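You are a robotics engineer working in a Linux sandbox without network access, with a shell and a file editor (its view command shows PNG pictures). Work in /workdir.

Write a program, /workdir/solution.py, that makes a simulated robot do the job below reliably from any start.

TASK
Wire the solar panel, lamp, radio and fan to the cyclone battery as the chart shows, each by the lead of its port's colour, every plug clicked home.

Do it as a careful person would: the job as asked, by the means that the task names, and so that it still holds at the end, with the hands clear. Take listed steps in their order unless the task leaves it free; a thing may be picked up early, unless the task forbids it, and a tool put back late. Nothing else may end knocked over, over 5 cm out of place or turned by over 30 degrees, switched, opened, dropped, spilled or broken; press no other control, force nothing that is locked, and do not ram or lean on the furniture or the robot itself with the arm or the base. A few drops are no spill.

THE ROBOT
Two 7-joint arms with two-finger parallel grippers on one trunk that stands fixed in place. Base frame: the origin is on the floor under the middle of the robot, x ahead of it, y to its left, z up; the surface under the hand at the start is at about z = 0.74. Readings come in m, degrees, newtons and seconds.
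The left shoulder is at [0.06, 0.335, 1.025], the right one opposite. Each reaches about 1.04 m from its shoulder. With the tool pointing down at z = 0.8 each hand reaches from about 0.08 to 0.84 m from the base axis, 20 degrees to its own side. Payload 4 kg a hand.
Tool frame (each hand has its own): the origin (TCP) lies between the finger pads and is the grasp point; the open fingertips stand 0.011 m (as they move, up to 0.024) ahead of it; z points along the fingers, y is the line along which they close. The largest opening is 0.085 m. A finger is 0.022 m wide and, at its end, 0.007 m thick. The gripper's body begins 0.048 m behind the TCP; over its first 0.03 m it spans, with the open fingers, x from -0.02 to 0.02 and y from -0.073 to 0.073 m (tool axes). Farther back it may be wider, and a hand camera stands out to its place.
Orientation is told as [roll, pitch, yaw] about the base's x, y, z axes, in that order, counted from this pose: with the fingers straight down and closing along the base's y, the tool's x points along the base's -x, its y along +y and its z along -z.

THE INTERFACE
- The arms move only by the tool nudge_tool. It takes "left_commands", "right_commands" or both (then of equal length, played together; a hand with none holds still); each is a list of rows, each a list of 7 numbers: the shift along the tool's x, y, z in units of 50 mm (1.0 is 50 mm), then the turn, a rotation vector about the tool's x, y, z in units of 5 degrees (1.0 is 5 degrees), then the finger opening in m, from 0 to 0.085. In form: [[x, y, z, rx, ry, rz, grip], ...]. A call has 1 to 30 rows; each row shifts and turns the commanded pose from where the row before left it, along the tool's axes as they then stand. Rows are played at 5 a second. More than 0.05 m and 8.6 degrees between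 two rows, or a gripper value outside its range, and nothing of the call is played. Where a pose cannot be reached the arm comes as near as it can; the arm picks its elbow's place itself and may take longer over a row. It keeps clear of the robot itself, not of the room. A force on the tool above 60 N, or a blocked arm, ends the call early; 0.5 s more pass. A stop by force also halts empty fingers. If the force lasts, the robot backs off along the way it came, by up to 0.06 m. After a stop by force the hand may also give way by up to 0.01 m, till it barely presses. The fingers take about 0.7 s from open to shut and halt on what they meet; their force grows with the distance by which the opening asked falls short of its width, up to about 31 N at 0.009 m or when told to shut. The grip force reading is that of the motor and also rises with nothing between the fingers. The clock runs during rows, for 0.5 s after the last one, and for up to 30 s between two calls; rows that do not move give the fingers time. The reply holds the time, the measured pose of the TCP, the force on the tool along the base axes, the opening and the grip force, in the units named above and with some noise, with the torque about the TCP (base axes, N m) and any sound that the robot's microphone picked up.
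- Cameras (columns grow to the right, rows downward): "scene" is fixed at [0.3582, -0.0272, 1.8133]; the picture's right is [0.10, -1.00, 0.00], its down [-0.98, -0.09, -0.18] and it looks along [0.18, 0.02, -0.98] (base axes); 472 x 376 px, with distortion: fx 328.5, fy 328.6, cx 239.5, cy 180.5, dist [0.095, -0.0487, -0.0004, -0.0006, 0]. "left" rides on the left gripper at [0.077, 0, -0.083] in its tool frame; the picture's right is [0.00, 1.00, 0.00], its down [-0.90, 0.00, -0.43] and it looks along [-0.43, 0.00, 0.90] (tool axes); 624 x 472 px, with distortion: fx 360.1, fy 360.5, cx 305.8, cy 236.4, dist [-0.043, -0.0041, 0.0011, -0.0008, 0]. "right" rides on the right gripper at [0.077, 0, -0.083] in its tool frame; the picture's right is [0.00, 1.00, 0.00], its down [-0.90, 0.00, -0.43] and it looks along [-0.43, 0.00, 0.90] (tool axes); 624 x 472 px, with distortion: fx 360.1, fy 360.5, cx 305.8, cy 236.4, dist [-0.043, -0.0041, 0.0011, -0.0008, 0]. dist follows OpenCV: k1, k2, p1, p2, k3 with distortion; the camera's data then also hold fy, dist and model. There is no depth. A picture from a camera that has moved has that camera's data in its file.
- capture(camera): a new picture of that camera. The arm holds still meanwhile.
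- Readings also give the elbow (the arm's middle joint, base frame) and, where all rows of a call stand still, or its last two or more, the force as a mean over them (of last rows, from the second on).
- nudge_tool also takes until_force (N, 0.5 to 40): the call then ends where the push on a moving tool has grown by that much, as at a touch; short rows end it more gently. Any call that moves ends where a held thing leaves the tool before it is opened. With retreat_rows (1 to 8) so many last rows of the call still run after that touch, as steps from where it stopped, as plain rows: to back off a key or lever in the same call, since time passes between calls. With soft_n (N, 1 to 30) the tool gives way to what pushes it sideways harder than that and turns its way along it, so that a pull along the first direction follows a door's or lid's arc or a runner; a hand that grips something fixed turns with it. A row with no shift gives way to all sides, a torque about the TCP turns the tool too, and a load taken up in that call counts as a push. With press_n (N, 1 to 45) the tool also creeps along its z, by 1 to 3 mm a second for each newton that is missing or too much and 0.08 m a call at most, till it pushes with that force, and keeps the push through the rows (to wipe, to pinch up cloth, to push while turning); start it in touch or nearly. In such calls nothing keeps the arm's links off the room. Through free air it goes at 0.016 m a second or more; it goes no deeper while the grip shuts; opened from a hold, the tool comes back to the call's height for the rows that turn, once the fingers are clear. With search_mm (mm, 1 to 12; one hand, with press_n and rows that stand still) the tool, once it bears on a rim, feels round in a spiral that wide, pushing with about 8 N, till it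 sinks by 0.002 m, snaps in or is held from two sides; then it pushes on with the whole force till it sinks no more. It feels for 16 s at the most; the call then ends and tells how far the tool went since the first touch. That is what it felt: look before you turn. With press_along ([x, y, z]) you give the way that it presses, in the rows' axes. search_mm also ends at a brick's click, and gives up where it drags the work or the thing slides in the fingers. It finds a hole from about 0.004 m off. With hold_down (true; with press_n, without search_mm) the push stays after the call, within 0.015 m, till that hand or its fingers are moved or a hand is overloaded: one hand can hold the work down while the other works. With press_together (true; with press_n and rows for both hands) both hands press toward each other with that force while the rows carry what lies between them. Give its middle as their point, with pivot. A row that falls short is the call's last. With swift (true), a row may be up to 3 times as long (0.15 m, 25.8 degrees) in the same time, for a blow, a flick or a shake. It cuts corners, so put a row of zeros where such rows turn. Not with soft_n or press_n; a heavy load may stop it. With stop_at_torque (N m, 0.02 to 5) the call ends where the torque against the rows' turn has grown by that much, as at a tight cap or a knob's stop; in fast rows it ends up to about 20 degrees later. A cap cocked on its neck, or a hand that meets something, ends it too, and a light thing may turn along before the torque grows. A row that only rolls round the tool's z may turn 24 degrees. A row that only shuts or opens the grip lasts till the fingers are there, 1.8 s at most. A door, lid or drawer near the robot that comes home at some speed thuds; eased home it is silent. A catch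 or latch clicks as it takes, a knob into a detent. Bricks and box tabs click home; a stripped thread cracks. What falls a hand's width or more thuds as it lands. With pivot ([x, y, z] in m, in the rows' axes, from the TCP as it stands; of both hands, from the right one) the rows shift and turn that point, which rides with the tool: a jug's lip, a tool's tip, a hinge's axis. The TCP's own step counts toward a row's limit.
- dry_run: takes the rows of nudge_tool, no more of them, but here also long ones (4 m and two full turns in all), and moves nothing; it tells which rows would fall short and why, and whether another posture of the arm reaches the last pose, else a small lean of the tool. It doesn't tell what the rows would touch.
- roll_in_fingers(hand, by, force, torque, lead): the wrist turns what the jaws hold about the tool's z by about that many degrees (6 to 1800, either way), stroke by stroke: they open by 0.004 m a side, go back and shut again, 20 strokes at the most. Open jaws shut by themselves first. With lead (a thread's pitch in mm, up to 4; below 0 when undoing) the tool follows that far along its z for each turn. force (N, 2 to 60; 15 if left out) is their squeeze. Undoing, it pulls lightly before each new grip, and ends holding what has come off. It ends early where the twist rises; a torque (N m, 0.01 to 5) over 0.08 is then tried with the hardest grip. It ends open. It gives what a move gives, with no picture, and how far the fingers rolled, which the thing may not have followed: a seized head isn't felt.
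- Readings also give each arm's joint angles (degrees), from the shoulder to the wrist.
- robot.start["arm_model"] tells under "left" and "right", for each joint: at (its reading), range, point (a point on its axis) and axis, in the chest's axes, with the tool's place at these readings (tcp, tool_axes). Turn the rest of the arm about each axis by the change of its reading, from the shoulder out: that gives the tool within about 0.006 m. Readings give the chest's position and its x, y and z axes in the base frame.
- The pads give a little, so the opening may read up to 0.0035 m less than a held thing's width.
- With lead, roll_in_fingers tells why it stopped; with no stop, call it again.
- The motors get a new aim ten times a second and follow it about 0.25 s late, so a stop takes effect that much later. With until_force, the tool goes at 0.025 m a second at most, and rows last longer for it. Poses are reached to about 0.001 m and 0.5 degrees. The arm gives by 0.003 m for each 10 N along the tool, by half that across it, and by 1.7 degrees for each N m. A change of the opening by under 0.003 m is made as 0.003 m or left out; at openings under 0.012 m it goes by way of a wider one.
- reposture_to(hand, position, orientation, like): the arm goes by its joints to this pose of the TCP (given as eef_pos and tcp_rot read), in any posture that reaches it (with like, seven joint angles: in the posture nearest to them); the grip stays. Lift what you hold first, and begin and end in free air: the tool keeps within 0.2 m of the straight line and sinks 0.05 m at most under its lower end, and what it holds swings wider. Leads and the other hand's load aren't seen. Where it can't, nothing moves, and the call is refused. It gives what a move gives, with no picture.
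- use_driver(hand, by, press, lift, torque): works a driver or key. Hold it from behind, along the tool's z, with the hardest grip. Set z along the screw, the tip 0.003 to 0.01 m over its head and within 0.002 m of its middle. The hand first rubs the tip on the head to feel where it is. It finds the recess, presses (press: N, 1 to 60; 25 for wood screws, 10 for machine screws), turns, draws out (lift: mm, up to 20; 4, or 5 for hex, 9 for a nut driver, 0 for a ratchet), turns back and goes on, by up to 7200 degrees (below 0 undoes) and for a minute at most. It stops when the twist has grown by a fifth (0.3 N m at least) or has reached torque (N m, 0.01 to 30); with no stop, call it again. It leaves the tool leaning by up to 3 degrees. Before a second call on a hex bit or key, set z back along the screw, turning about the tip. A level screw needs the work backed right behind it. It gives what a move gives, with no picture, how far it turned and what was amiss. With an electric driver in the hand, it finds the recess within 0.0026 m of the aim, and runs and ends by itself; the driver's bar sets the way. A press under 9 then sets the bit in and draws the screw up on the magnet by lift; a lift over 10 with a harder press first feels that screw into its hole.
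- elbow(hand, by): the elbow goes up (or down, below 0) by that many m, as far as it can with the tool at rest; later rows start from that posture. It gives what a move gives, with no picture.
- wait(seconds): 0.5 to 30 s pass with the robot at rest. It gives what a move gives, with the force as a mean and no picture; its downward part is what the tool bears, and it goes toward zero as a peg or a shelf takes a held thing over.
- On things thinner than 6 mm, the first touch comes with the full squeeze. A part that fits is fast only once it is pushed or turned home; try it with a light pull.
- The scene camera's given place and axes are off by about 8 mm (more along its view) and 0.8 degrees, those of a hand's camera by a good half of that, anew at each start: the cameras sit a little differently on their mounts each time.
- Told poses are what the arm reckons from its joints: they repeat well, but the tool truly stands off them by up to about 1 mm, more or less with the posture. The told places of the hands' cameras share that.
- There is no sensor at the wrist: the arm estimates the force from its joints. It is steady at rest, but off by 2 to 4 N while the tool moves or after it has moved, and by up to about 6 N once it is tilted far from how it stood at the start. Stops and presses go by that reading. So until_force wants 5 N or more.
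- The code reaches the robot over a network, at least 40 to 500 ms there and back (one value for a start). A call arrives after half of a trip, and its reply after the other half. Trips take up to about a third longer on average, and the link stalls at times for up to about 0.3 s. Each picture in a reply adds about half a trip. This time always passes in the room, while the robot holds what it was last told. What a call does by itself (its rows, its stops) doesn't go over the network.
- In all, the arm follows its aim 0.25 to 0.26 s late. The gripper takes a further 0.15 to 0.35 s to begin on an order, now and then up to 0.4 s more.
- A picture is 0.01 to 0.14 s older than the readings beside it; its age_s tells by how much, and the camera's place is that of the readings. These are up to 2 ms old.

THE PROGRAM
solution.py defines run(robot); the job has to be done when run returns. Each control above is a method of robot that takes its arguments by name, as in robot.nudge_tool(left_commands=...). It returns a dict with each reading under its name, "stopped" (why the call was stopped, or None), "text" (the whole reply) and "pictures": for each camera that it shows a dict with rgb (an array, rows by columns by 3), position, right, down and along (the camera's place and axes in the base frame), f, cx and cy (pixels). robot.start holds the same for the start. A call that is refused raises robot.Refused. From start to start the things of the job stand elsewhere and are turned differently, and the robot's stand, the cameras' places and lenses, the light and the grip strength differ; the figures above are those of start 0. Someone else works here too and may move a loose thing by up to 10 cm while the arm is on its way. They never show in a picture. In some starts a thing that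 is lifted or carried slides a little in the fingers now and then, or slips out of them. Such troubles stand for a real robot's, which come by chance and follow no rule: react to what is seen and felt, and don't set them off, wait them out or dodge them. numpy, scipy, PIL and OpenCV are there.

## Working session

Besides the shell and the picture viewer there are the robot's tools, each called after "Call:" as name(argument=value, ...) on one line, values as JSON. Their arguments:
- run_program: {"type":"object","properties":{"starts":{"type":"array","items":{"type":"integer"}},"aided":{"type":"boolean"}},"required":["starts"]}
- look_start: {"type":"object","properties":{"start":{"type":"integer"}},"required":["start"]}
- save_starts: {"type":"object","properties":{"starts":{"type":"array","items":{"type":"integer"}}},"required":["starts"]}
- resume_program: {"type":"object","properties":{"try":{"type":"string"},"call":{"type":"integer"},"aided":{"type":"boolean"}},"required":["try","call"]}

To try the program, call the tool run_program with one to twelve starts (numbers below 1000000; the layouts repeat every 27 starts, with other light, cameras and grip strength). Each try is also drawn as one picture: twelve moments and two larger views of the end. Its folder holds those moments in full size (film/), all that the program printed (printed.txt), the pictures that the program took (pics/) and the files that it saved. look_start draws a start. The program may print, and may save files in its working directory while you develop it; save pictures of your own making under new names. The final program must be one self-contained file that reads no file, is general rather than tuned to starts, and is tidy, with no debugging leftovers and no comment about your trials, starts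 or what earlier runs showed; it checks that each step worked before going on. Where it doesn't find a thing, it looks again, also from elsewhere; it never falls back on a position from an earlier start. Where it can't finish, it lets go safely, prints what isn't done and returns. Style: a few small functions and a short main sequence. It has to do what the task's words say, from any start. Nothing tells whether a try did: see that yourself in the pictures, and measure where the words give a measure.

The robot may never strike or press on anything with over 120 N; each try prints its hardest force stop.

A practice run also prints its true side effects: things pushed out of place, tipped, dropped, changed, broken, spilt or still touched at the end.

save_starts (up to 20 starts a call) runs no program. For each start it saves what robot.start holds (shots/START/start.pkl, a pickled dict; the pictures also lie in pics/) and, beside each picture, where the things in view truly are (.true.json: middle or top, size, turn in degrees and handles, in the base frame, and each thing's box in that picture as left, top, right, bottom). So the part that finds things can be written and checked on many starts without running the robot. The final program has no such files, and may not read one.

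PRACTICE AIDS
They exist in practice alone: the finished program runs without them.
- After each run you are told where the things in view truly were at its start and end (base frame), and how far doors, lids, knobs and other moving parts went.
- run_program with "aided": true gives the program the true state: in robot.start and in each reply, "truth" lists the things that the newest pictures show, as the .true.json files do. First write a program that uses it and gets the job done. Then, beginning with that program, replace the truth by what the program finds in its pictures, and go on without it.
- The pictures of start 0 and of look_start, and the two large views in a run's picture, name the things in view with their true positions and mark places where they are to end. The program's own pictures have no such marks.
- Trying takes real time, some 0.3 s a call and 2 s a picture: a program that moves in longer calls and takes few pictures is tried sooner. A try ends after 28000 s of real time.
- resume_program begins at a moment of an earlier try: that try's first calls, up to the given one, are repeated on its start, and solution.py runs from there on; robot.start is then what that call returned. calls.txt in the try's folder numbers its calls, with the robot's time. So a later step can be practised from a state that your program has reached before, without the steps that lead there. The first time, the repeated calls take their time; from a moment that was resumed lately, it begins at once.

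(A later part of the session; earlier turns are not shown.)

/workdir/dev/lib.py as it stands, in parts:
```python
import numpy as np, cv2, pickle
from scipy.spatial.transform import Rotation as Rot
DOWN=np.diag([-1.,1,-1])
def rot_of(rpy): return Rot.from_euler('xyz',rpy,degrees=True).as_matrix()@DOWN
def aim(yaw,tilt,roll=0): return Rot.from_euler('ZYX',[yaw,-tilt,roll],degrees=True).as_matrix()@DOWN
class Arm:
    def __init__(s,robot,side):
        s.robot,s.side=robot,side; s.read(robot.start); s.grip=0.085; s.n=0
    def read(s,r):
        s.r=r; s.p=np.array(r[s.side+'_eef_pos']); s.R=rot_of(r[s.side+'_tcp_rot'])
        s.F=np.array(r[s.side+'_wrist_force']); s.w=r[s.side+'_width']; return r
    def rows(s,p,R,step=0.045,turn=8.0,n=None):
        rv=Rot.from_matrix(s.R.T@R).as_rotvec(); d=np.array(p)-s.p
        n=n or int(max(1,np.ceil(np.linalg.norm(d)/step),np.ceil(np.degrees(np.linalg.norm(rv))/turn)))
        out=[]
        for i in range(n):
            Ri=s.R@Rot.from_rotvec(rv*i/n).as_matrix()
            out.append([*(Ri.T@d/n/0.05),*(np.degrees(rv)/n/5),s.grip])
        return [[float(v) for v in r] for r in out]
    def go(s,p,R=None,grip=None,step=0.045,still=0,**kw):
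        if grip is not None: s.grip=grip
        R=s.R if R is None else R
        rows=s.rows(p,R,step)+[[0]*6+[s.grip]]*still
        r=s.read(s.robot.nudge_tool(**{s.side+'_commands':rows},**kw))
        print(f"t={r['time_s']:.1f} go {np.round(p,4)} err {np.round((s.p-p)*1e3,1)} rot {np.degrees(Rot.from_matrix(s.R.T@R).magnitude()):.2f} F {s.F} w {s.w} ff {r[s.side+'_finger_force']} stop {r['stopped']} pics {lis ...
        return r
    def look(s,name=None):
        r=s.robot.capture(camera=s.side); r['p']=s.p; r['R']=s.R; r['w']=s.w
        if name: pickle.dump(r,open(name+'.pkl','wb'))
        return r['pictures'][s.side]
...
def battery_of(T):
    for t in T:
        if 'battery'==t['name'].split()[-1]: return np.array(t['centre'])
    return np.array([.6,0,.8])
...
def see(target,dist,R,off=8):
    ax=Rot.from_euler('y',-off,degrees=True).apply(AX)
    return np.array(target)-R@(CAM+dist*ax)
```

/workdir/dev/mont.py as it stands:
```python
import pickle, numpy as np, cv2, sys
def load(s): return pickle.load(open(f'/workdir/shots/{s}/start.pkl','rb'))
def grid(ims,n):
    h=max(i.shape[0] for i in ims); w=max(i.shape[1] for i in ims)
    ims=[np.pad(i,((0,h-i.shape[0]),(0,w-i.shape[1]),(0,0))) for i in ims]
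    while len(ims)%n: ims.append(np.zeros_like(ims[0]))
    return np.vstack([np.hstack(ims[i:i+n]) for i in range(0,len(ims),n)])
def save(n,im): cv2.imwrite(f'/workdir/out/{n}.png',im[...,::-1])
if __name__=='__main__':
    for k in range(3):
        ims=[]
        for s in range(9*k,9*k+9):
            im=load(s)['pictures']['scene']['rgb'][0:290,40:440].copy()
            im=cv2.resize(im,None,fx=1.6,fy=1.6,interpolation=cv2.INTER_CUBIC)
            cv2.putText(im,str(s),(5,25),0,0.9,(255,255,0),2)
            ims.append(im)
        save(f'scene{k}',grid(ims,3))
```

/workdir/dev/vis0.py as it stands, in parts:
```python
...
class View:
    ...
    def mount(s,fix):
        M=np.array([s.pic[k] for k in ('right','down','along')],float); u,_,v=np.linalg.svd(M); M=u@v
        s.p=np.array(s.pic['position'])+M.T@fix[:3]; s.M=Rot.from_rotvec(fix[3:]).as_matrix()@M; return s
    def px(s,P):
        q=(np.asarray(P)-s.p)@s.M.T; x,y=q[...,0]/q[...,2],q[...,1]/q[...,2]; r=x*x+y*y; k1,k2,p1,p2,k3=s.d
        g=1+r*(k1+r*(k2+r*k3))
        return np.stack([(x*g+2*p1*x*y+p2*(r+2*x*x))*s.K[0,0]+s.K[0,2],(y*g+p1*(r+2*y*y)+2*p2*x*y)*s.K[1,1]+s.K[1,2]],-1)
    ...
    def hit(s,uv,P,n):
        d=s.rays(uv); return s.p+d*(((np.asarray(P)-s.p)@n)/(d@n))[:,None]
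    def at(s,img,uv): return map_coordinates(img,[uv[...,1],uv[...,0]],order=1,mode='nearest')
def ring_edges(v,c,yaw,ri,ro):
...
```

```bash
cd /workdir; python3 - <<'E'
s=open('dev/lib.py').read()
s=s.replace("import numpy as np, cv2, pickle","import numpy as np, cv2, pickle\ndef log(*a):\n    with open('log.txt','a') as f: print(*a,file=f)")
s=s.replace('        print(f"t=','        log(f"t=').replace(" pics {list(r.get('pictures',{}))}"," M {r[s.side+'_moment']} {[k+str(v) for k,v in r.items() if not k.startswith(('left','right','chest','truth','pict','text','time','stop'))]}")
open('dev/lib.py','w').write(s)
E
cat >> dev/vis0.py <<'E'
HUES={'red':(0,12),'yellow':(51,13),'green':(132,28),'blue':(221,16)}
def masks(rgb):
    hsv=cv2.cvtColor(cv2.GaussianBlur(rgb,(0,0),0.7).astype(np.float32)/255,cv2.COLOR_RGB2HSV)
    return {c:(np.abs((hsv[...,0]-h+180)%360-180)<w)&(hsv[...,1]>(0.33 if c=='green' else 0.45))&(hsv[...,2]>0.16) for c,(h,w) in HUES.items()}
def circle(c,yaw,r,n=32):
    a=np.linspace(0,2*np.pi,n,endpoint=False); return c+r*(np.cos(a)[:,None]*np.array([-np.sin(yaw),np.cos(yaw),0])+np.sin(a)[:,None]*np.array([0,0,1.]))
def rings(v,z=0.788):
    out=[]
    for col,m in masks(v.rgb).items():
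        cs,hi=cv2.findContours(m.astype(np.uint8),cv2.RETR_CCOMP,cv2.CHAIN_APPROX_NONE)
        for c,h in zip(cs,hi[0] if cs else []):
            if h[3]<0 or len(c)<12: continue
            u=c[:,0].mean(0); P=v.hit([u],[0,0,z],np.array([0,0,1.]))[0]; f=m.astype(float)
            sc=[v.at(f,v.px(circle(P,0,r))).mean() for r in(.004,.0105,.0175)]
            if sc[1]-sc[0]-sc[2]>0.7: out.append((col,P))
    return out
def ring_res(v,uv,q,r):
    n=np.array([np.cos(q[3]),np.sin(q[3]),0]); P=v.hit(uv,q[:3],n); d=P-q[:3]; L=np.linalg.norm(d,axis=1)
    return np.linalg.norm(uv-v.px(q[:3]+d*(r/L)[:,None]),axis=1)*np.sign(L-r)
E
cat > dev/t3.py <<'E'
import sys; sys.path.insert(0,'dev')
from vis0 import *
np.set_printoptions(suppress=True,linewidth=200,precision=2)
for st in (2,4,9):
  for h in('left','right'):
    V=[View(pickle.load(open(f'runs/006_start{st}/{h}{i}.pkl','rb'))['pictures'][h]) for i in range(1,9)]
    ports=[];obs=[]
    for v in V:
        for col,P in rings(v):
            k=next((i for i,(c,Q) in enumerate(ports) if c==col and np.linalg.norm(P-Q)<.04),None)
            if k is None: ports.append((col,P)); k=len(ports)-1
            q=np.r_[P,0]
            for it in range(3):
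                e=ring_edges(v,q[:3],q[3],.0071,.0136)
                if min(map(len,e))<20: break
                q=least_squares(lambda q:np.r_[ring_res(v,e[0],q,.0071),ring_res(v,e[1],q,.0136)],q,loss='soft_l1',f_scale=.3,x_scale=[1,1,1,100]).x
            else: obs.append((v,k,e))
    def res(x):
        for v in V: v.mount(x[:6])
        Q=x[9:].reshape(-1,4)
        return np.concatenate([np.r_[ring_res(v,e[0],Q[k],x[6]),ring_res(v,e[1],Q[k],x[7])] for v,k,e in obs]+[x[:3]/.005,x[3:6]/.008])
    x0=np.r_[np.zeros(6),.0071,.0136,0,np.concatenate([np.r_[P,0] for c,P in ports])]
    r=least_squares(res,x0,loss='soft_l1',f_scale=.5,x_scale='jac'); x=r.x
    print(st,h,len(obs),'t',x[:3]*1e3,'r',np.degrees(x[3:6]),'radii',x[6:8]*1e3,'rms',np.sqrt(np.mean(r.fun**2)).round(2))
    for i,(c,_) in sorted(enumerate(ports),key=lambda a:-a[1][1][1]): q=x[9+4*i:13+4*i]; print('    ',c,sum(o[1]==i for o in obs),q[:3]*1e3,np.degrees(q[3]).round(1))
E
time python3 dev/t3.py
```

```text
2 left 40 t [-4.5  -0.29 -2.39] r [-0.3  -0.11  0.15] radii [ 6.88 13.63] rms 0.2
     red 2 [492.59 272.52 782.75] 3.5
     yellow 6 [488.54 108.57 782.28] 4.8
     yellow 8 [504.21  20.52 782.15] 0.3
     red 7 [504.25 -26.46 782.09] 0.2
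     green 8 [504.3  -73.39 782.04] 0.1
     blue 8 [ 504.27 -120.32  782.05] -0.1
     green 1 [ 495.34 -400.14  779.73] 0.4
2 right 41 t [ 1.56  0.52 -5.6 ] r [-0.17 -0.08 -0.24] radii [ 6.94 13.68] rms 0.28
     red 1 [495.94 279.08 781.43] 3.8
     yellow 7 [489.43 110.13 782.73] 4.8
     yellow 8 [505.12  21.65 782.6 ] 0.2
     red 7 [505.1  -25.63 782.59] 0.0
     green 8 [505.09 -72.77 782.57] 0.0
     blue 8 [ 504.99 -119.96  782.6 ] -0.2
     blue 2 [ 498.16 -245.66  782.04] 8.4
4 left 42 t [ 1.77 -2.35  8.99] r [ 0.3   0.34 -0.6 ] radii [ 6.85 13.69] rms 0.23
     yellow 6 [456.62 129.08 782.64] 0.2
     yellow 8 [429.68  26.7  782.31] 1.0
     red 8 [430.28 -20.32 782.13] 0.7
     green 8 [430.92 -67.32 781.97] 0.7
     blue 8 [ 431.49 -114.35  781.83] 0.5
     blue 3 [ 437.62 -238.09  781.28] -0.1
     green 1 [ 456.16 -378.9   779.77] -1.5
4 right 40 t [-2.87 -1.41 14.91] r [ 0.45  0.09 -0.02] radii [ 6.9  13.71] rms 0.35
     yellow 4 [452.96 130.06 782.19] 0.5
     yellow 8 [427.08  27.77 782.07] 1.3
     red 8 [428.02 -19.4  782.13] 1.2
     green 8 [429.   -66.53 782.15] 1.0
     blue 8 [ 429.93 -113.73  782.2 ] 0.9
     blue 3 [ 436.78 -237.28  782.45] 0.7
     green 1 [ 456.75 -377.85  781.95] -0.9
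9 left 41 t [-2.3   5.17  1.06] r [-0.43  0.26  0.07] radii [ 6.83 13.56] rms 0.32
     red 1 [632.8  340.59 782.74] 2.8
     yellow 4 [633.14 184.69 783.5 ] 9.1
     yellow 8 [639.71  71.48 783.39] 3.0
     red 8 [641.91  24.81 783.26] 2.9
     green 8 [644.19 -21.75 783.12] 2.9
     blue 7 [646.52 -68.38 782.98] 2.6
     blue 4 [ 628.84 -173.2   782.44] -0.7
     green 1 [ 648.54 -322.43  780.62] -2.1
9 right 41 t [-3.82  0.12  0.36] r [0.25 0.1  0.2 ] radii [ 6.99 13.55] rms 0.3
     red 1 [630.74 343.48 780.76] 2.4
     yellow 4 [630.74 185.92 781.43] 8.9
     yellow 8 [637.37  72.36 781.72] 3.0
     red 8 [639.72  25.53 781.65] 2.9
     green 8 [642.11 -21.25 781.57] 2.9
     blue 7 [644.63 -68.2  781.37] 2.7
     blue 4 [ 627.37 -174.1   780.8 ] -0.7
     green 1 [ 646.82 -322.38  780.07] -1.5
real	0m29.379s
user	0m37.779s
sys	0m0.144s
```

```bash
cd /workdir; cat >> dev/vis0.py <<'E'
RI,RO,PZ=.0069,.01365,.782
def fit_ring(v,P,yaw=0):
    q=np.r_[P,yaw]
    for it in range(3):
        e=ring_edges(v,q[:3],q[3],RI,RO)
        if min(map(len,e))<24: return None
        r=least_squares(lambda q:np.r_[ring_res(v,e[0],q,RI),ring_res(v,e[1],q,RO)],q,loss='soft_l1',f_scale=.3,x_scale=[1,1,1,100],xtol=1e-4,ftol=1e-4); q=r.x
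    return q if np.median(np.abs(r.fun))<.5 else None
def calib(V,foc=False):
    ports=[];obs=[]
    for v in V:
        v.mount(np.zeros(6))
        for col,P in rings(v,PZ):
            q=fit_ring(v,P)
            if q is None: continue
            k=next((i for i,(c,Q) in enumerate(ports) if c==col and np.linalg.norm(q[:3]-Q)<.04),None)
            if k is None: ports.append((col,q[:3])); k=len(ports)-1
            obs.append((v,k,v.M@(q[:3]-v.p),q[3]))
    def res(x):
        for v in V: v.mount(x[:6])
        Q=x[8:].reshape(-1,2); out=[x[:3]/.006,x[3:6]/.006,[x[6]/(.02 if foc else 1e-5),(x[7]-PZ)/.0005]]
        for v,k,c,_ in obs:
            d=v.M@(np.r_[Q[k],x[7]]-v.p); d[2]/=1+x[6]
            out.append(np.r_[(d[:2]/d[2]-c[:2]/c[2])*360/.4,(d[2]/c[2]-1)/.01])
        return np.concatenate(out)
    r=least_squares(res,np.r_[np.zeros(7),PZ,np.concatenate([P[:2] for c,P in ports])],loss='soft_l1',x_scale='jac'); x=r.x; res(x)
    return x[:8],[(c,np.r_[x[8+2*i:10+2*i],x[7]],np.median([o[3] for o in obs if o[1]==i])) for i,(c,_) in enumerate(ports)],r.fun[8:].reshape(-1,3).std(0)
E
cat > dev/t4.py <<'E'
import sys; sys.path.insert(0,'dev')
from vis0 import *
np.set_printoptions(suppress=True,linewidth=200,precision=2)
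for st in (2,4,9):
  for h in('left','right'):
    V=[View(pickle.load(open(f'runs/006_start{st}/{h}{i}.pkl','rb'))['pictures'][h]) for i in range(1,9)]
    for foc in (0,1):
        x,P,rms=calib(V,foc); print(st,h,x[:3]*1e3,np.degrees(x[3:6]),'f%',(x[6]*100).round(2),'z',(x[7]*1e3).round(1),rms,[ (p[1][:2]*1e3) for p in P if p[0]=='green'][0])
E
time python3 dev/t4.py
cat > solution.py <<'E'
import sys,os; sys.path.insert(0,'/workdir/dev')
from lib import *
from vis0 import *
def tr(r,name,near):
    return min([t for t in r['truth'] if t['name']==name],key=lambda t:np.linalg.norm(np.array(t['centre'][:2])-near[:2]))
def run(robot):
    A={s:Arm(robot,s) for s in('left','right')}
    b=battery_of(robot.start['truth']); tg=np.array([b[0]-.05,b[1],.782])
    A['right'].go([.42,-.45,1.15],aim(0,0))
    a=A['left']; a.go([.36,.12,1.05],aim(0,10)); V=[]
    for i,(yaw,tilt,roll,d) in enumerate([(0,15,0,.28),(35,20,0,.24),(-35,20,0,.24),(0,35,0,.22),(0,20,25,.24),(0,20,-25,.24),(0,25,0,.19)]):
        R=aim(yaw,tilt,roll); r=a.go(see(tg,d,R),R,still=3); V.append(View(a.look('c%d'%i)))
    x,P,rms=calib(V); log(x,P,rms); pickle.dump((x,P),open('cal.pkl','wb'))
    port=min([p for p in P if p[0]=='red'],key=lambda p:np.linalg.norm(p[1]-tg))
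    t=tr(robot.start,'red plug',tg); yaw=t['yaw']+90; d=np.array([np.cos(np.radians(yaw)),np.sin(np.radians(yaw)),0])
    front=np.array([*t['centre'][:2],.7465])+.015*d; R=aim(yaw,25)
    corner=front-.0235*d; corner[2]=.7415; tcp=corner-R@[.011,0,.024]
    a.go(tcp+[0,0,.04],R,grip=.03,still=2); a.look('g0'); a.go(tcp,R,step=.02,still=2); a.look('g1')
    a.go(tcp,R,grip=0,still=5); a.look('g2'); off=a.R.T@(front-a.p); dloc=a.R.T@d; log('off',off)
    a.go(tcp+[-.01,0,.036],R,step=.02,still=2); a.look('g3')
    yaw=np.degrees(port[2]); R=aim(yaw,25); d=np.array([np.cos(port[2]),np.sin(port[2]),0]); home=port[1]-R@off
    a.go(home-.02*d,R,step=.02,still=2); a.look('g4')
    for k in (14,12,10,9,8,7,6,5,4,3,2,1,0,-1,-2,-4,-6,-8,-10):
        r=a.go(home-k*1e-3*d,R,still=3); log(k,'gap',((home-a.p)@d*1e3).round(1),[ (t['centre'],t['yaw']) for t in r['truth'] if t['name']=='red plug' or 'cycl' in t['name']])
        if k in(10,5,0): a.look('i%d'%k)
        if abs(a.F[0])>35: break
    a.look('h0'); a.go(a.p-.002*d,R,grip=.03,still=4); a.look('h1'); a.go(a.p+[-.02,0,.05],R,still=2); a.look('h2')
    R=aim(-50,20); a.go(see(port[1],.2,R),R,still=2); a.look('h3')
E
```

```text
2 left [-4.39 -0.54 -3.24] [-0.28 -0.07  0.21] f% -0.0 z 782.0 [0.27 0.35 0.33] [504.28 -73.48]
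2 left [-4.32 -0.42 -2.43] [-0.31 -0.04  0.22] f% -0.4 z 782.1 [0.28 0.34 0.28] [504.28 -73.51]
2 right [ 1.71  0.34 -5.13] [-0.14 -0.05 -0.2 ] f% -0.0 z 782.5 [0.56 0.4  0.31] [505.06 -72.71]
2 right [ 1.72  0.35 -5.07] [-0.14 -0.04 -0.21] f% -0.03 z 782.5 [0.56 0.4  0.31] [505.06 -72.71]
4 left [ 1.79 -2.24  9.39] [ 0.29  0.39 -0.37] f% -0.0 z 782.1 [0.54 0.29 0.3 ] [431.   -67.34]
4 left [ 1.82 -2.17  9.7 ] [ 0.28  0.4  -0.37] f% -0.16 z 782.1 [0.53 0.29 0.29] [431.   -67.34]
4 right [-2.88 -1.33 16.02] [ 0.46  0.07 -0.06] f% -0.0 z 782.1 [0.51 0.94 0.27] [429.03 -66.41]
4 right [-2.88 -1.28 16.29] [ 0.45  0.07 -0.07] f% -0.14 z 782.1 [0.51 0.94 0.27] [429.03 -66.41]
9 left [-2.21  4.88 -1.19] [-0.49  0.31  0.25] f% -0.0 z 782.9 [0.54 0.66 0.37] [644.11 -22.02]
9 left [-2.22  5.08 -0.24] [-0.53  0.31  0.24] f% -0.46 z 783.0 [0.5  0.68 0.33] [644.11 -22.02]
9 right [-3.72  0.27 -0.28] [0.21 0.15 0.32] f% -0.0 z 781.6 [0.61 0.68 0.27] [642.15 -21.39]
9 right [-3.72  0.3  -0.14] [0.2  0.15 0.32] f% -0.07 z 781.6 [0.61 0.68 0.27] [642.15 -21.38]
real	0m23.025s
user	0m23.126s
sys	0m0.219s
```

Call:
run_program(starts=[1], aided=true)

```text
start 1: the program ran to its end; ended at 71 s after 54 calls; force stops 0; side effects: none; picture: runs/007_start1/film.png
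truly, at the start (base frame, m): red lead middle [0.367, 0.181, 0.743]; red plug middle [0.494, 0.036, 0.746], turned -87.0 degrees; red plug middle [0.464, 0.346, 0.746], turned -87.0 degrees; yellow lead middle [0.374, 0.166, 0.743]; yellow plug middle [0.424, 0.086, 0.746], turned -113.0 degrees; yellow plug middle [0.457, 0.192, 0.746], turned -114.0 degrees; blue lead middle [0.376, -0.126, 0.743]; blue plug middle [0.464, -0.081, 0.746], turned -100.0 degrees; blue plug middle [0.431, -0.202, 0.746], turned -100.0 degrees; green lead middle [0.329, -0.221, 0.742]; green plug middle [0.393, -0.036, 0.746], turned -72.0 degrees; green plug middle [0.48, -0.346, 0.746], turned -72.0 degrees; storm radio middle [0.574, -0.195, 0.808], turned -84.0 degrees; battery fan middle [0.587, -0.348, 0.838], turned -94.0 degrees; storm lamp middle [0.572, 0.174, 0.827], turned -81.0 degrees; cyclone battery middle [0.605, 0.0, 0.835], turned -90.0 degrees
truly, at the end (base frame, m): red lead middle [0.396, 0.173, 0.752]; red plug middle [0.54, 0.022, 0.782], turned -88.0 degrees; red plug middle [0.464, 0.346, 0.747], turned -85.0 degrees; yellow lead middle [0.374, 0.166, 0.743]; yellow plug middle [0.424, 0.086, 0.746], turned -113.0 degrees; yellow plug middle [0.457, 0.192, 0.746], turned -114.0 degrees; blue lead middle [0.376, -0.126, 0.743]; blue plug middle [0.464, -0.081, 0.746], turned -100.0 degrees; blue plug middle [0.431, -0.202, 0.746], turned -100.0 degrees; green lead middle [0.329, -0.221, 0.742]; green plug middle [0.393, -0.036, 0.746], turned -72.0 degrees; green plug middle [0.48, -0.346, 0.746], turned -72.0 degrees; cyclone battery middle [0.606, 0.0, 0.835], turned -90.0 degrees; storm lamp middle [0.572, 0.174, 0.827], turned -81.0 degrees; storm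 radio middle [0.574, -0.195, 0.808], turned -84.0 degrees; solar panel middle [0.595, 0.338, 0.862], turned -94.0 degrees
```

```bash
cd /workdir; tail -n +18 runs/007_start1/log.txt | cut -c1-230 | sed 's/stop None//'; python3 - <<'E'
import sys; sys.path.insert(0,'/workdir/dev')
from mont import *
ims=[pickle.load(open(f'/workdir/runs/007_start1/{i}.pkl','rb'))['pictures']['left']['rgb'][::-1,::-1][:400,130:500] for i in 'g0 g1 g2 g3 g4 i5 h0 h1 h2 h3'.split()]
save('a',grid(ims,5))
E
```

```text
t=37.5 go [0.517  0.023  0.8036] err [-0.6  0.  -0.1] rot 0.27 F [0.  2.3 0.5] w 0.0127 ff 37.2  M [-0.39, -0.13, 0.03] []
14 gap 14.6 [([0.525, 0.023, 0.782], -90.0), ([0.464, 0.347, 0.746], -87.0), ([0.605, 0.0, 0.835], -90.0)]
t=39.0 go [0.519  0.023  0.8036] err [ 0.6 -0.1  0.2] rot 0.46 F [-0.2  1.2  1.1] w 0.0127 ff 36.3  M [-0.3, -0.1, 0.0] []
12 gap 11.4 [([0.528, 0.023, 0.782], -91.0), ([0.464, 0.347, 0.746], -87.0), ([0.605, 0.0, 0.835], -90.0)]
t=40.5 go [0.521  0.0229 0.8036] err [-0.8  0.2  0.2] rot 0.46 F [-0.5  0.2  1.4] w 0.0127 ff 37.4  M [-0.29, 0.06, 0.28] []
10 gap 10.8 [([0.529, 0.023, 0.782], -90.0), ([0.464, 0.347, 0.746], -87.0), ([0.605, 0.0, 0.835], -90.0)]
t=42.3 go [0.522  0.0229 0.8036] err [0.9 1.  0.4] rot 0.14 F [-1.   3.8  1.7] w 0.0127 ff 37.5  M [-0.13, 0.07, -0.02] []
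9 gap 8.1 [([0.531, 0.024, 0.782], -90.0), ([0.464, 0.347, 0.746], -87.0), ([0.605, 0.0, 0.835], -90.0)]
t=43.8 go [0.523  0.0229 0.8036] err [0.  0.8 0.2] rot 0.38 F [-1.3  5.5  3.1] w 0.0127 ff 36.5  M [-0.1, -0.04, -0.02] []
8 gap 8.0 [([0.531, 0.024, 0.782], -90.0), ([0.464, 0.347, 0.746], -87.0), ([0.605, 0.0, 0.835], -90.0)]
t=45.3 go [0.524  0.0229 0.8036] err [-0.7  0.6  0.2] rot 0.30 F [-2.3  7.7  3.7] w 0.0127 ff 36.7  M [-0.04, -0.06, 0.12] []
7 gap 7.7 [([0.531, 0.024, 0.782], -90.0), ([0.464, 0.347, 0.746], -87.0), ([0.605, 0.0, 0.835], -90.0)]
t=46.8 go [0.525  0.0229 0.8036] err [-0.7  0.7 -0.5] rot 0.28 F [-2.9  6.6  4.6] w 0.0127 ff 36.3  M [-0.14, 0.01, 0.19] []
6 gap 6.7 [([0.533, 0.023, 0.782], -89.0), ([0.464, 0.346, 0.747], -86.0), ([0.605, 0.0, 0.835], -90.0)]
t=48.3 go [0.526  0.0229 0.8036] err [-1.3  0.6  0.1] rot 0.50 F [-6.   8.   2.2] w 0.0132 ff 36.7  M [-0.37, -0.23, 0.07] []
5 gap 6.3 [([0.533, 0.023, 0.782], -89.0), ([0.464, 0.346, 0.747], -86.0), ([0.605, 0.0, 0.835], -90.0)]
t=50.1 go [0.527  0.0229 0.8036] err [-1.4  0.3 -0.6] rot 0.43 F [-6.6  7.5  3.6] w 0.0132 ff 36.7  M [-0.1, 0.04, 0.29] []
4 gap 5.4 [([0.534, 0.023, 0.781], -89.0), ([0.464, 0.346, 0.747], -86.0), ([0.605, 0.0, 0.835], -90.0)]
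t=51.6 go [0.528  0.0229 0.8036] err [-1.6  0.5 -1.1] rot 0.30 F [-7.4  6.5  3.2] w 0.0132 ff 36.8  M [-0.02, 0.37, 0.42] []
3 gap 4.6 [([0.535, 0.023, 0.781], -89.0), ([0.464, 0.346, 0.747], -86.0), ([0.605, 0.0, 0.835], -90.0)]
t=53.1 go [0.529  0.0229 0.8036] err [-2.3  0.3 -1.2] rot 0.44 F [-11.5   7.9   2.7] w 0.0132 ff 36.6  M [0.04, 0.44, 0.45] []
2 gap 4.3 [([0.535, 0.023, 0.781], -89.0), ([0.464, 0.346, 0.747], -86.0), ([0.605, 0.0, 0.835], -90.0)]
t=54.6 go [0.53   0.0229 0.8036] err [-2.7  0.2 -1.6] rot 0.28 F [-15.8   8.9   1.8] w 0.0132 ff 36.7  M [-0.2, 0.49, 0.21] []
1 gap 3.7 [([0.536, 0.023, 0.781], -89.0), ([0.464, 0.346, 0.747], -86.0), ([0.605, 0.0, 0.835], -90.0)]
t=56.1 go [0.531  0.0229 0.8036] err [ 0.3  0.4 -0.9] rot 0.44 F [-14.2   9.8  -0.2] w 0.0132 ff 36.8  M [-0.28, 0.5, 0.31] ['heardsnap']
0 gap -0.3 [([0.539, 0.023, 0.781], -89.0), ([0.464, 0.346, 0.747], -86.0), ([0.605, 0.0, 0.835], -90.0)]
t=57.9 go [0.532  0.0229 0.8036] err [-0.7  0.6 -0.8] rot 0.24 F [-16.4   8.9   0.2] w 0.0132 ff 36.4  M [-0.1, 0.39, 0.48] []
-1 gap -0.3 [([0.54, 0.023, 0.781], -89.0), ([0.464, 0.346, 0.747], -86.0), ([0.605, 0.0, 0.835], -90.0)]
t=59.4 go [0.533  0.0229 0.8036] err [-1.8  0.6 -0.6] rot 0.29 F [-18.    8.5  -0.2] w 0.0132 ff 36.5  M [-0.18, 0.36, 0.48] []
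-2 gap -0.2 [([0.54, 0.023, 0.781], -89.0), ([0.464, 0.346, 0.747], -86.0), ([0.605, 0.0, 0.835], -90.0)]
t=60.9 go [0.535  0.0229 0.8036] err [-3.4  0.   0.1] rot 0.55 F [-22.7  10.    1.5] w 0.0132 ff 36.9  M [0.16, 0.68, 0.28] []
-4 gap -0.6 [([0.54, 0.023, 0.782], -89.0), ([0.464, 0.346, 0.747], -86.0), ([0.605, 0.0, 0.835], -90.0)]
t=62.4 go [0.537  0.0228 0.8036] err [-3.   0.3  0.4] rot 0.72 F [-28.9  13.1   1.3] w 0.0132 ff 37.2  M [0.1, 0.68, 0.21] []
-6 gap -3.0 [([0.54, 0.023, 0.782], -89.0), ([0.464, 0.346, 0.747], -86.0), ([0.605, 0.0, 0.835], -90.0)]
t=64.0 go [0.539  0.0228 0.8036] err [-3.6 -0.   0.3] rot 0.45 F [-35.3  11.9   4.2] w 0.0127 ff 36.7  M [0.27, 0.79, 0.13] []
-8 gap -4.4 [([0.541, 0.023, 0.782], -89.0), ([0.464, 0.346, 0.747], -86.0), ([0.606, 0.0, 0.835], -90.0)]
t=66.0 go [0.5334 0.0228 0.8039] err [ 2.1 -9.2 -0.4] rot 0.97 F [-29.1   2.5  -2. ] w 0.0308 ff 0.6  M [-0.12, 0.66, 0.34] []
t=67.8 go [0.5155 0.0136 0.8535] err [18.3  2.7  6.7] rot 2.33 F [-0.6  2.3  0.4] w 0.0304 ff 0.1  M [-0.25, -0.09, -0.08] []
t=70.6 go [0.5163 0.0687 0.8495] err [-0.   0.4 -0.3] rot 0.22 F [ 0.6 -0.3  1.4] w 0.0304 ff 0.1  M [-0.01, 0.02, 0.11] []
```

View /workdir/out/a.png

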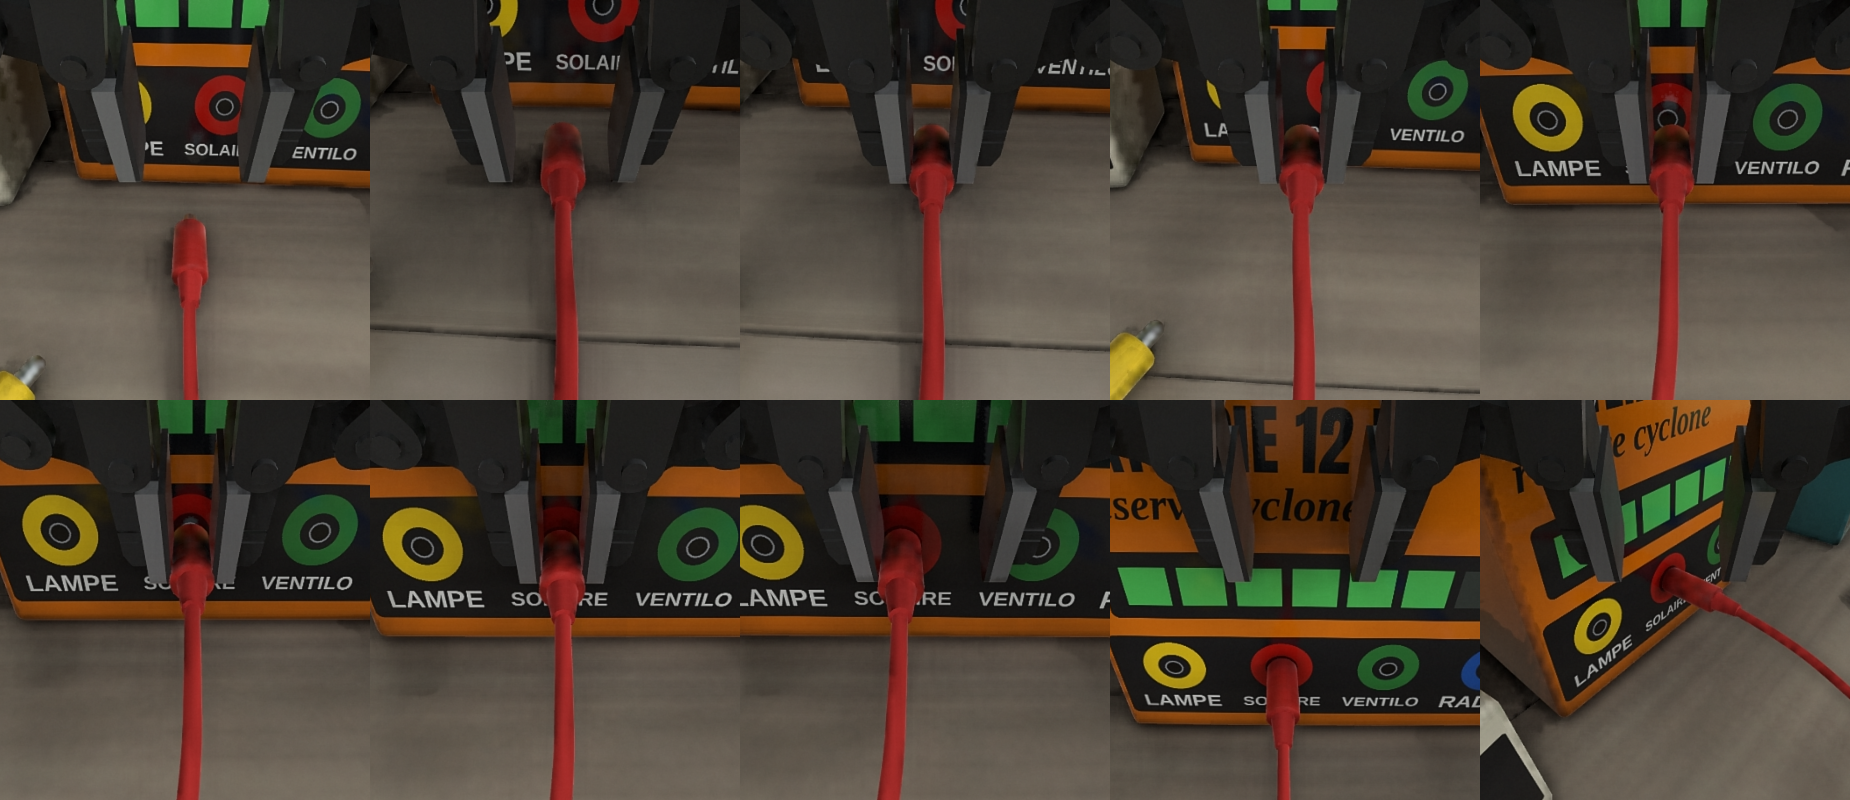

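```bash
cd /workdir; python3 - <<'E'
s=open('dev/lib.py').read()
s=s.replace("s.read(robot.start); s.grip=0.085; s.n=0","s.read(robot.start); s.grip=0.085; s.cp,s.cR=s.p,s.R")
s=s.replace("rv=Rot.from_matrix(s.R.T@R).as_rotvec(); d=np.array(p)-s.p","rv=Rot.from_matrix(s.cR.T@R).as_rotvec(); d=np.array(p)-s.cp")
s=s.replace("Ri=s.R@Rot","Ri=s.cR@Rot").replace("R=s.R if R is None","R=s.cR if R is None")
s=s.replace("        log(f\"t=","        s.cp,s.cR=(s.p,R) if r['stopped'] else (np.array(p),R)\n        log(f\"t=")
open('dev/lib.py','w').write(s)
E
cat > solution.py <<'E'
import sys,os; sys.path.insert(0,'/workdir/dev')
from lib import *
from vis0 import *
def tr(r,name,near):
    return min([t for t in r['truth'] if t['name']==name],key=lambda t:np.linalg.norm(np.array(t['centre'][:2])-near[:2]))
def dv(y): return np.array([np.cos(y),np.sin(y),0])
def show(r,*n): log('      ',[(t['name'],t['centre'],t['yaw'],t['tilt']) for t in r['truth'] if t['name'] in n])
def run(robot):
    A={s:Arm(robot,s) for s in('left','right')}
    b=battery_of(robot.start['truth']); tg=np.array([b[0]-.05,b[1],.782])
    A['right'].go([.42,-.45,1.15],aim(0,0))
    a=A['left']; a.go([.36,.12,1.05],aim(0,10)); V=[]
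    for i,(yaw,tilt,roll,d) in enumerate([(0,15,0,.28),(35,20,0,.24),(-35,20,0,.24),(0,35,0,.22),(0,20,25,.24),(0,20,-25,.24)]):
        R=aim(yaw,tilt,roll); r=a.go(see(tg,d,R),R,still=3); V.append(View(a.look('c%d'%i)))
    x,P,rms=calib(V); log(x,P,rms); fix=x[:6]; pickle.dump((x,P),open('cal.pkl','wb'))
    lamp=max([p for p in P if p[0]=='yellow'],key=lambda p:p[1][1]); red=min([p for p in P if p[0]=='red'],key=lambda p:p[1][1])
    R=aim(0,20); tip=R@[-.011,0,.024]
    for port in (red[1]-[0,.0235,0],lamp[1]):
        a.go(port-tip+[-.03,0,.04],R,grip=0); a.go(port-tip+[-.012,0,-.015],R,still=2)
        for F in (6,12,20):
            r=a.go(port-tip+[.045,0,-.015],R,step=.005,until_force=F); show(r,'storm lamp','cyclone battery'); log(r['text'].split('\n')[0:2])
            a.go(a.p-[.006,0,0],still=2)
        a.go(a.p+[-.03,0,.04])
    R=aim(0,20); a.go(see(lamp[1],.18,R),R,grip=.06,still=3); v=View(a.look('p'),fix)
    q=[fit_ring(v,P) for c,P in rings(v,PZ) if c=='yellow']; q=max([k for k in q if k is not None],key=lambda k:k[1]); log('port',q); q[:3]=v.hit([v.px(q[:3])],[0,0,x[7]],np.array([0,0,1.]))[0]; log('port',q)
    t=tr(a.r,'yellow plug',lamp[1]); yaw=t['yaw']+90; d=dv(np.radians(yaw))
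    front=np.array([*t['centre'][:2],.7465])+.015*d; R=aim(yaw,20)
    corner=front-.0245*d; corner[2]=.7415; tcp=corner-R@[.011,0,.024]
    a.go(tcp+[0,0,.04],R,grip=.03,still=2); a.look('g0'); a.go(tcp,R,step=.02,still=2); a.look('g1')
    a.go(tcp,R,grip=0,still=5); a.look('g2'); off=a.R.T@(front-a.p); log('off',off)
    a.go(tcp+[-.01,0,.036],R,step=.02,still=2); a.look('g3')
    R=aim(np.degrees(q[3]),20); d=dv(q[3]); home=q[:3]-R@off; e=np.cross([0,0,1],d)
    a.go(home-.045*d+.03*e+[0,0,.03],R,still=2); a.look('g4')
    for dy,dz in [(0,0),(1,0),(2,0),(3,0),(4,0),(-1,0),(-2,0),(-3,0),(0,1),(0,2),(0,3),(0,-1),(0,-2),(0,-3),(0,0)]:
        h=home+e*dy*1e-3+[0,0,dz*1e-3]
        r=a.go(h-.016*d,R,step=.02,still=2); show(r,'yellow plug')
        r=a.go(h-.003*d,R,step=.001,until_force=6,still=2); log('>>',dy,dz,'gap',((home-a.p)@d*1e3).round(1),a.F); show(r,'yellow plug','storm lamp')
        a.go(h-.016*d,R,step=.02)
    a.go(home-.016*d,R,still=2); r=a.go(home+.012*d,R,step=.002,until_force=30); show(r,'yellow plug','storm lamp'); log(r['text'])
    a.go(a.p-.001*d,R,grip=.03,still=4); a.go(a.p+[-.02,0,.05],R,still=2); a.look('h2')
E
```

```text
(no output)
```

Call:
run_program(starts=[1], aided=true)

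```text
start 1: the program ran to its end; ended at 155 s after 94 calls; force stops 0; side effects: none; picture: runs/008_start1/film.png
truly, at the start (base frame, m): red lead middle [0.367, 0.181, 0.743]; red plug middle [0.494, 0.036, 0.746], turned -87.0 degrees; red plug middle [0.464, 0.346, 0.746], turned -87.0 degrees; yellow lead middle [0.374, 0.166, 0.743]; yellow plug middle [0.424, 0.086, 0.746], turned -113.0 degrees; yellow plug middle [0.457, 0.192, 0.746], turned -114.0 degrees; blue lead middle [0.376, -0.126, 0.743]; blue plug middle [0.464, -0.081, 0.746], turned -100.0 degrees; blue plug middle [0.431, -0.202, 0.746], turned -100.0 degrees; green lead middle [0.329, -0.221, 0.742]; green plug middle [0.393, -0.036, 0.746], turned -72.0 degrees; green plug middle [0.48, -0.346, 0.746], turned -72.0 degrees; storm radio middle [0.574, -0.195, 0.808], turned -84.0 degrees; battery fan middle [0.587, -0.348, 0.838], turned -94.0 degrees; storm lamp middle [0.572, 0.174, 0.827], turned -81.0 degrees; cyclone battery middle [0.605, 0.0, 0.835], turned -90.0 degrees
truly, at the end (base frame, m): red lead middle [0.367, 0.181, 0.743]; red plug middle [0.494, 0.036, 0.746], turned -87.0 degrees; red plug middle [0.464, 0.346, 0.746], turned -87.0 degrees; yellow lead middle [0.421, 0.183, 0.759]; yellow plug middle [0.513, 0.164, 0.781], turned -82.0 degrees; yellow plug middle [0.47, 0.208, 0.747], turned -115.0 degrees; blue lead middle [0.376, -0.126, 0.743]; blue plug middle [0.464, -0.081, 0.746], turned -100.0 degrees; blue plug middle [0.431, -0.202, 0.746], turned -100.0 degrees; green lead middle [0.329, -0.221, 0.742]; green plug middle [0.393, -0.036, 0.746], turned -72.0 degrees; green plug middle [0.48, -0.346, 0.746], turned -72.0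 degrees; storm lamp middle [0.582, 0.175, 0.827], turned -81.0 degrees; cyclone battery middle [0.606, 0.0, 0.835], turned -90.0 degrees; solar panel middle [0.595, 0.338, 0.862], turned -94.0 degrees; storm radio middle [0.574, -0.195, 0.808], turned -84.0 degrees
```

```bash
cd /workdir; f=$(ls -d runs/*_start1 | tail -1)/log.txt; sed -n '10,52p' $f | sed 's/stop None//; s/ M \[.*\] \[/ [/; s/ w 0.*ff [0-9.]*//' | cut -c1-200; grep -A1 '>>' $f | grep -v '^--' | paste - - | sed "s/yellow plug//g; s/storm lamp//; s/'//g" | cut -c1-200; tail -24 $f | cut -c1-250 | grep -v '^right\|^chest'
```

```text
 -7.73627117e-03  4.32706670e-03  6.94419620e-09  7.81905877e-01] [('red', array([0.55469116, 0.02317499, 0.78190588]), np.float64(-0.006727708286616615)), ('yellow', array([0.5545509 , 0.0703325 , 0.
t=24.4 go [ 5.061e-01 -3.000e-04  8.407e-01] err [ 0.8  0.4 -0.3] rot 0.14 F [0.6 1.9 0.5]  []
t=25.9 go [ 5.241e-01 -3.000e-04  7.857e-01] err [ 0.7 -0.3 -0.6] rot 0.11 F [0.2 2.1 0.7]  []
t=27.5 go [ 5.811e-01 -3.000e-04  7.857e-01] err [-46.9  -0.1   0.3] rot 0.30 F [-1.2  2.8  1.7] stop stopped in row 4 (left hand): the force on the tool changed by as much as was asked; the commanded
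       [('cyclone battery', [0.605, 0.0, 0.835], -90.0, 0), ('storm lamp', [0.572, 0.174, 0.827], -81.0, 0)]
['time_s: 27.5', 'left_eef_pos: [0.5342, -0.0004, 0.786]']
t=28.8 go [ 5.282e-01 -4.000e-04  7.860e-01] err [-0.1  0.1  0.1] rot 0.10 F [2.  3.  1.3]  []
t=30.4 go [ 5.811e-01 -3.000e-04  7.857e-01] err [-46.7   0.    0.7] rot 0.41 F [-1.3  2.4  3. ] stop stopped in row 4 (left hand): the force on the tool changed by as much as was asked; the commanded
       [('cyclone battery', [0.605, 0.0, 0.835], -90.0, 0), ('storm lamp', [0.572, 0.174, 0.827], -81.0, 0)]
['time_s: 30.4', 'left_eef_pos: [0.5344, -0.0003, 0.7864]']
t=31.7 go [ 5.284e-01 -3.000e-04  7.864e-01] err [ 0.4  0.2 -0.8] rot 0.10 F [ 0.5  2.2 -0.3]  []
t=33.5 go [ 5.811e-01 -3.000e-04  7.857e-01] err [-45.2  -0.7   0.8] rot 1.14 F [-1.6  1.3  2.6] stop stopped in row 6 (left hand): the force on the tool changed by as much as was asked; the commanded
       [('cyclone battery', [0.605, 0.0, 0.835], -90.0, 0), ('storm lamp', [0.572, 0.174, 0.827], -81.0, 0)]
['time_s: 33.5', 'left_eef_pos: [0.5359, -0.001, 0.7865]']
t=34.8 go [ 0.5299 -0.001   0.7865] err [ 0.8  0.2 -0.9] rot 0.14 F [ 0.3  1.3 -0.5]  []
t=35.9 go [ 5.007e-01 -8.000e-04  8.256e-01] err [ 0.1  1.2 -1.2] rot 0.14 F [-0.6  1.7  0.7]  []
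t=37.0 go [0.506  0.0703 0.8407] err [ 0.1  1.  -0.4] rot 0.14 F [0.1 1.  0. ]  []
t=38.5 go [0.524  0.0703 0.7857] err [ 0.3  0.9 -0.4] rot 0.14 F [1.  2.2 1.8]  []
t=40.1 go [0.581  0.0703 0.7857] err [-46.9   0.4  -0.4] rot 0.14 F [0.4 0.3 1.3] stop stopped in row 4 (left hand): the force on the tool changed by as much as was asked; the commanded pose now lies 
       [('cyclone battery', [0.605, 0.0, 0.835], -90.0, 0), ('storm lamp', [0.572, 0.174, 0.827], -81.0, 0)]
['time_s: 40.1', 'left_eef_pos: [0.5341, 0.0707, 0.7853]']
t=41.4 go [0.5281 0.0707 0.7853] err [ 0.   0.3 -0.1] rot 0.14 F [1.6 1.9 0.2]  []
t=43.0 go [0.581  0.0703 0.7857] err [-46.6   1.1  -0.5] rot 0.50 F [-0.7  0.9  1.9] stop stopped in row 4 (left hand): the force on the tool changed by as much as was asked; the commanded pose now li
       [('cyclone battery', [0.605, 0.0, 0.835], -90.0, 0), ('storm lamp', [0.572, 0.174, 0.827], -81.0, 0)]
['time_s: 43.0', 'left_eef_pos: [0.5344, 0.0714, 0.7852]']
t=44.2 go [0.5284 0.0714 0.7852] err [ 0.9 -0.3  0.3] rot 0.10 F [1.3 1.4 1. ]  []
t=46.0 go [0.581  0.0703 0.7857] err [-44.5   0.1   0.4] rot 1.12 F [-2.1  3.5  2.9] stop stopped in row 5 (left hand): the force on the tool changed by as much as was asked; the commanded pose now li
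       [('cyclone battery', [0.606, 0.0, 0.835], -90.0, 0), ('storm lamp', [0.572, 0.174, 0.827], -81.0, 0)]
['time_s: 46.0', 'left_eef_pos: [0.5365, 0.0704, 0.7861]']
t=47.3 go [0.5305 0.0704 0.7861] err [-0.2  0.5 -0.8] rot 0.20 F [0.9 1.1 1.3]  []
t=48.4 go [0.5003 0.0709 0.8253] err [-0.3  0.3 -0.3] rot 0.22 F [0.6 0.5 1.1]  []
t=49.9 go [0.5111 0.0703 0.8376] err [-0.1  0.9 -0.4] rot 0.19 F [1.  0.  0.5]  []
port [0.52167549 0.16503233 0.78230591 0.15773961]
port [0.52209552 0.16542588 0.78190588 0.15773961]
t=52.0 go [0.4172 0.0889 0.8078] err [0.1 0.6 0.1] rot 0.32 F [0.8 0.9 0.2]  []
t=54.1 go [0.4172 0.0889 0.7678] err [-0.   0.3 -0.2] rot 0.19 F [ 1.  -0.2  1.1]  []
t=56.9 go [0.4172 0.0889 0.7678] err [ 0.1  0.2 -0. ] rot 0.19 F [ 1.  -0.3  1.1]  []
off [-0.01374438 -0.00029319  0.02766868]
t=58.7 go [0.4072 0.0889 0.8038] err [0.1 0.3 0.1] rot 0.19 F [0.8 0.9 0.3]  []
t=61.1 go [0.4508 0.1848 0.8332] err [-0.4  1.3 -0.1] rot 0.14 F [2.1 0.7 0.1]  []
t=63.3 go [0.4841 0.1597 0.8032] err [ 0.1  0.7 -0.9] rot 0.14 F [0.3 2.3 0.6]  []
       [('yellow plug', [0.491, 0.161, 0.781], -81.0, 90), ('yellow plug', [0.459, 0.197, 0.747], -127.0, 90)]
t=66.8 go [0.497  0.1617 0.8032] err [-3.   0.1 -0. ] rot 0.14 F [0.1 0.4 0.1] stop stopped in row 14 (left hand): the force on the tool changed by as much as was asked; the commanded pose now lies on
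>> 0 0 gap 5.9 [0.1 0.4 0.1]	       [(, [0.501, 0.163, 0.782], -80.0, 90), (, [0.462, 0.2, 0.747], -121.0, 90), (, [0.572, 0.174, 0.827], -81.0, 0)]
>> 1 0 gap 6.4 [-0.8  1.7 -0.6]	       [(, [0.501, 0.163, 0.782], -81.0, 89), (, [0.462, 0.201, 0.747], -121.0, 90), (, [0.572, 0.174, 0.827], -81.0, 0)]
>> 2 0 gap 5.7 [ 1.2  1.1 -0.4]	       [(, [0.501, 0.164, 0.782], -81.0, 90), (, [0.464, 0.202, 0.747], -122.0, 90), (, [0.572, 0.174, 0.827], -82.0, 0)]
>> 3 0 gap 6.3 [0.2 0.6 0.7]	       [(, [0.501, 0.164, 0.782], -82.0, 90), (, [0.464, 0.202, 0.747], -122.0, 90), (, [0.572, 0.174, 0.827], -82.0, 0)]
>> 4 0 gap 5.6 [-0.9  1.   0.4]	       [(, [0.501, 0.165, 0.782], -82.0, 90), (, [0.464, 0.202, 0.747], -122.0, 90), (, [0.572, 0.175, 0.827], -83.0, 0)]
>> -1 0 gap 8.7 [-0.1  1.2  0.4]	       [(, [0.499, 0.161, 0.782], -82.0, 90), (, [0.464, 0.202, 0.747], -121.0, 90), (, [0.572, 0.175, 0.827], -83.0, 0)]
>> -2 0 gap 8.6 [-1.9  2.4  0.7]	       [(, [0.499, 0.16, 0.782], -82.0, 90), (, [0.465, 0.203, 0.747], -121.0, 90), (, [0.572, 0.175, 0.827], -83.0, 0)]
>> -3 0 gap 8.6 [1.2 0.3 1.8]	       [(, [0.499, 0.158, 0.783], -82.0, 90), (, [0.465, 0.203, 0.747], -119.0, 90), (, [0.572, 0.175, 0.827], -83.0, 0)]
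>> 0 1 gap 7.1 [-0.2 -0.4 -0.1]	       [(, [0.5, 0.163, 0.782], -81.0, 90), (, [0.465, 0.203, 0.747], -119.0, 90), (, [0.573, 0.174, 0.827], -82.0, 0)]
>> 0 2 gap 5.6 [-3.5  3.   0.9]	       [(, [0.501, 0.163, 0.783], -81.0, 87), (, [0.466, 0.204, 0.747], -119.0, 90), (, [0.573, 0.174, 0.827], -81.0, 0)]
>> 0 3 gap 5.7 [-2.7  2.3  0. ]	       [(, [0.501, 0.162, 0.785], -81.0, 84), (, [0.466, 0.204, 0.747], -119.0, 90), (, [0.573, 0.174, 0.827], -81.0, 0)]
>> 0 -1 gap 7.5 [0.8 0.7 0.3]	       [(, [0.5, 0.161, 0.782], -81.0, 84), (, [0.466, 0.204, 0.747], -119.0, 90), (, [0.573, 0.174, 0.827], -81.0, 0)]
>> 0 -2 gap 7.9 [-0.3  1.5  0.7]	       [(, [0.499, 0.162, 0.78], -81.0, 85), (, [0.466, 0.204, 0.747], -119.0, 90), (, [0.573, 0.174, 0.827], -81.0, 0)]
>> 0 -3 gap 7.9 [-0.7  1.1  2.5]	       [(, [0.499, 0.161, 0.779], -81.0, 85), (, [0.466, 0.204, 0.747], -119.0, 90), (, [0.573, 0.174, 0.827], -81.0, 0)]
>> 0 0 gap 7.1 [1.2 1.1 0.3]	       [(, [0.5, 0.162, 0.783], -81.0, 85), (, [0.466, 0.204, 0.747], -119.0, 90), (, [0.573, 0.174, 0.827], -81.0, 0)]
t=151.5 go [0.5118 0.1641 0.8032] err [-5.5 -0.5 -1.4] rot 1.48 F [-8.7 -0.3  3. ] w 0.0127 ff 36.8 stop None M [-0.31, 0.31, 0.05] []
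       [('yellow plug', [0.513, 0.164, 0.781], -83.0, 93), ('yellow plug', [0.47, 0.208, 0.747], -115.0, 90), ('storm lamp', [0.582, 0.175, 0.827], -81.0, 0)]
time_s: 151.5
left_eef_pos: [0.5063, 0.1636, 0.8018]
left_tcp_rot: [0.2, -18.9, 8.0]
left_wrist_force: [-8.7, -0.3, 3.0]
left_moment: [-0.31, 0.31, 0.05]
left_width: 0.0127
left_finger_force: 36.8
left_joint angles: [31.9, 34.8, 6.3, 116.5, 29.0, 15.2, 117.7]
left_elbow: [0.267, 0.2069, 1.3702]
left joints allow a turn about the tool's z of: [90.0, -360.0]
t=153.2 go [0.5053 0.1634 0.8018] err [-0.   0.4 -0.6] rot 0.74 F [1.1 1.7 0.8] w 0.0304 ff 0.1 stop None M [-0.04, 0.34, -0.08] []
t=154.7 go [0.4853 0.1638 0.8512] err [ 0.4  0.7 -1.1] rot 0.74 F [0.5 1.8 0.4] w 0.0304 ff 0.1 stop None M [-0.36, -0.15, -0.26] []
```

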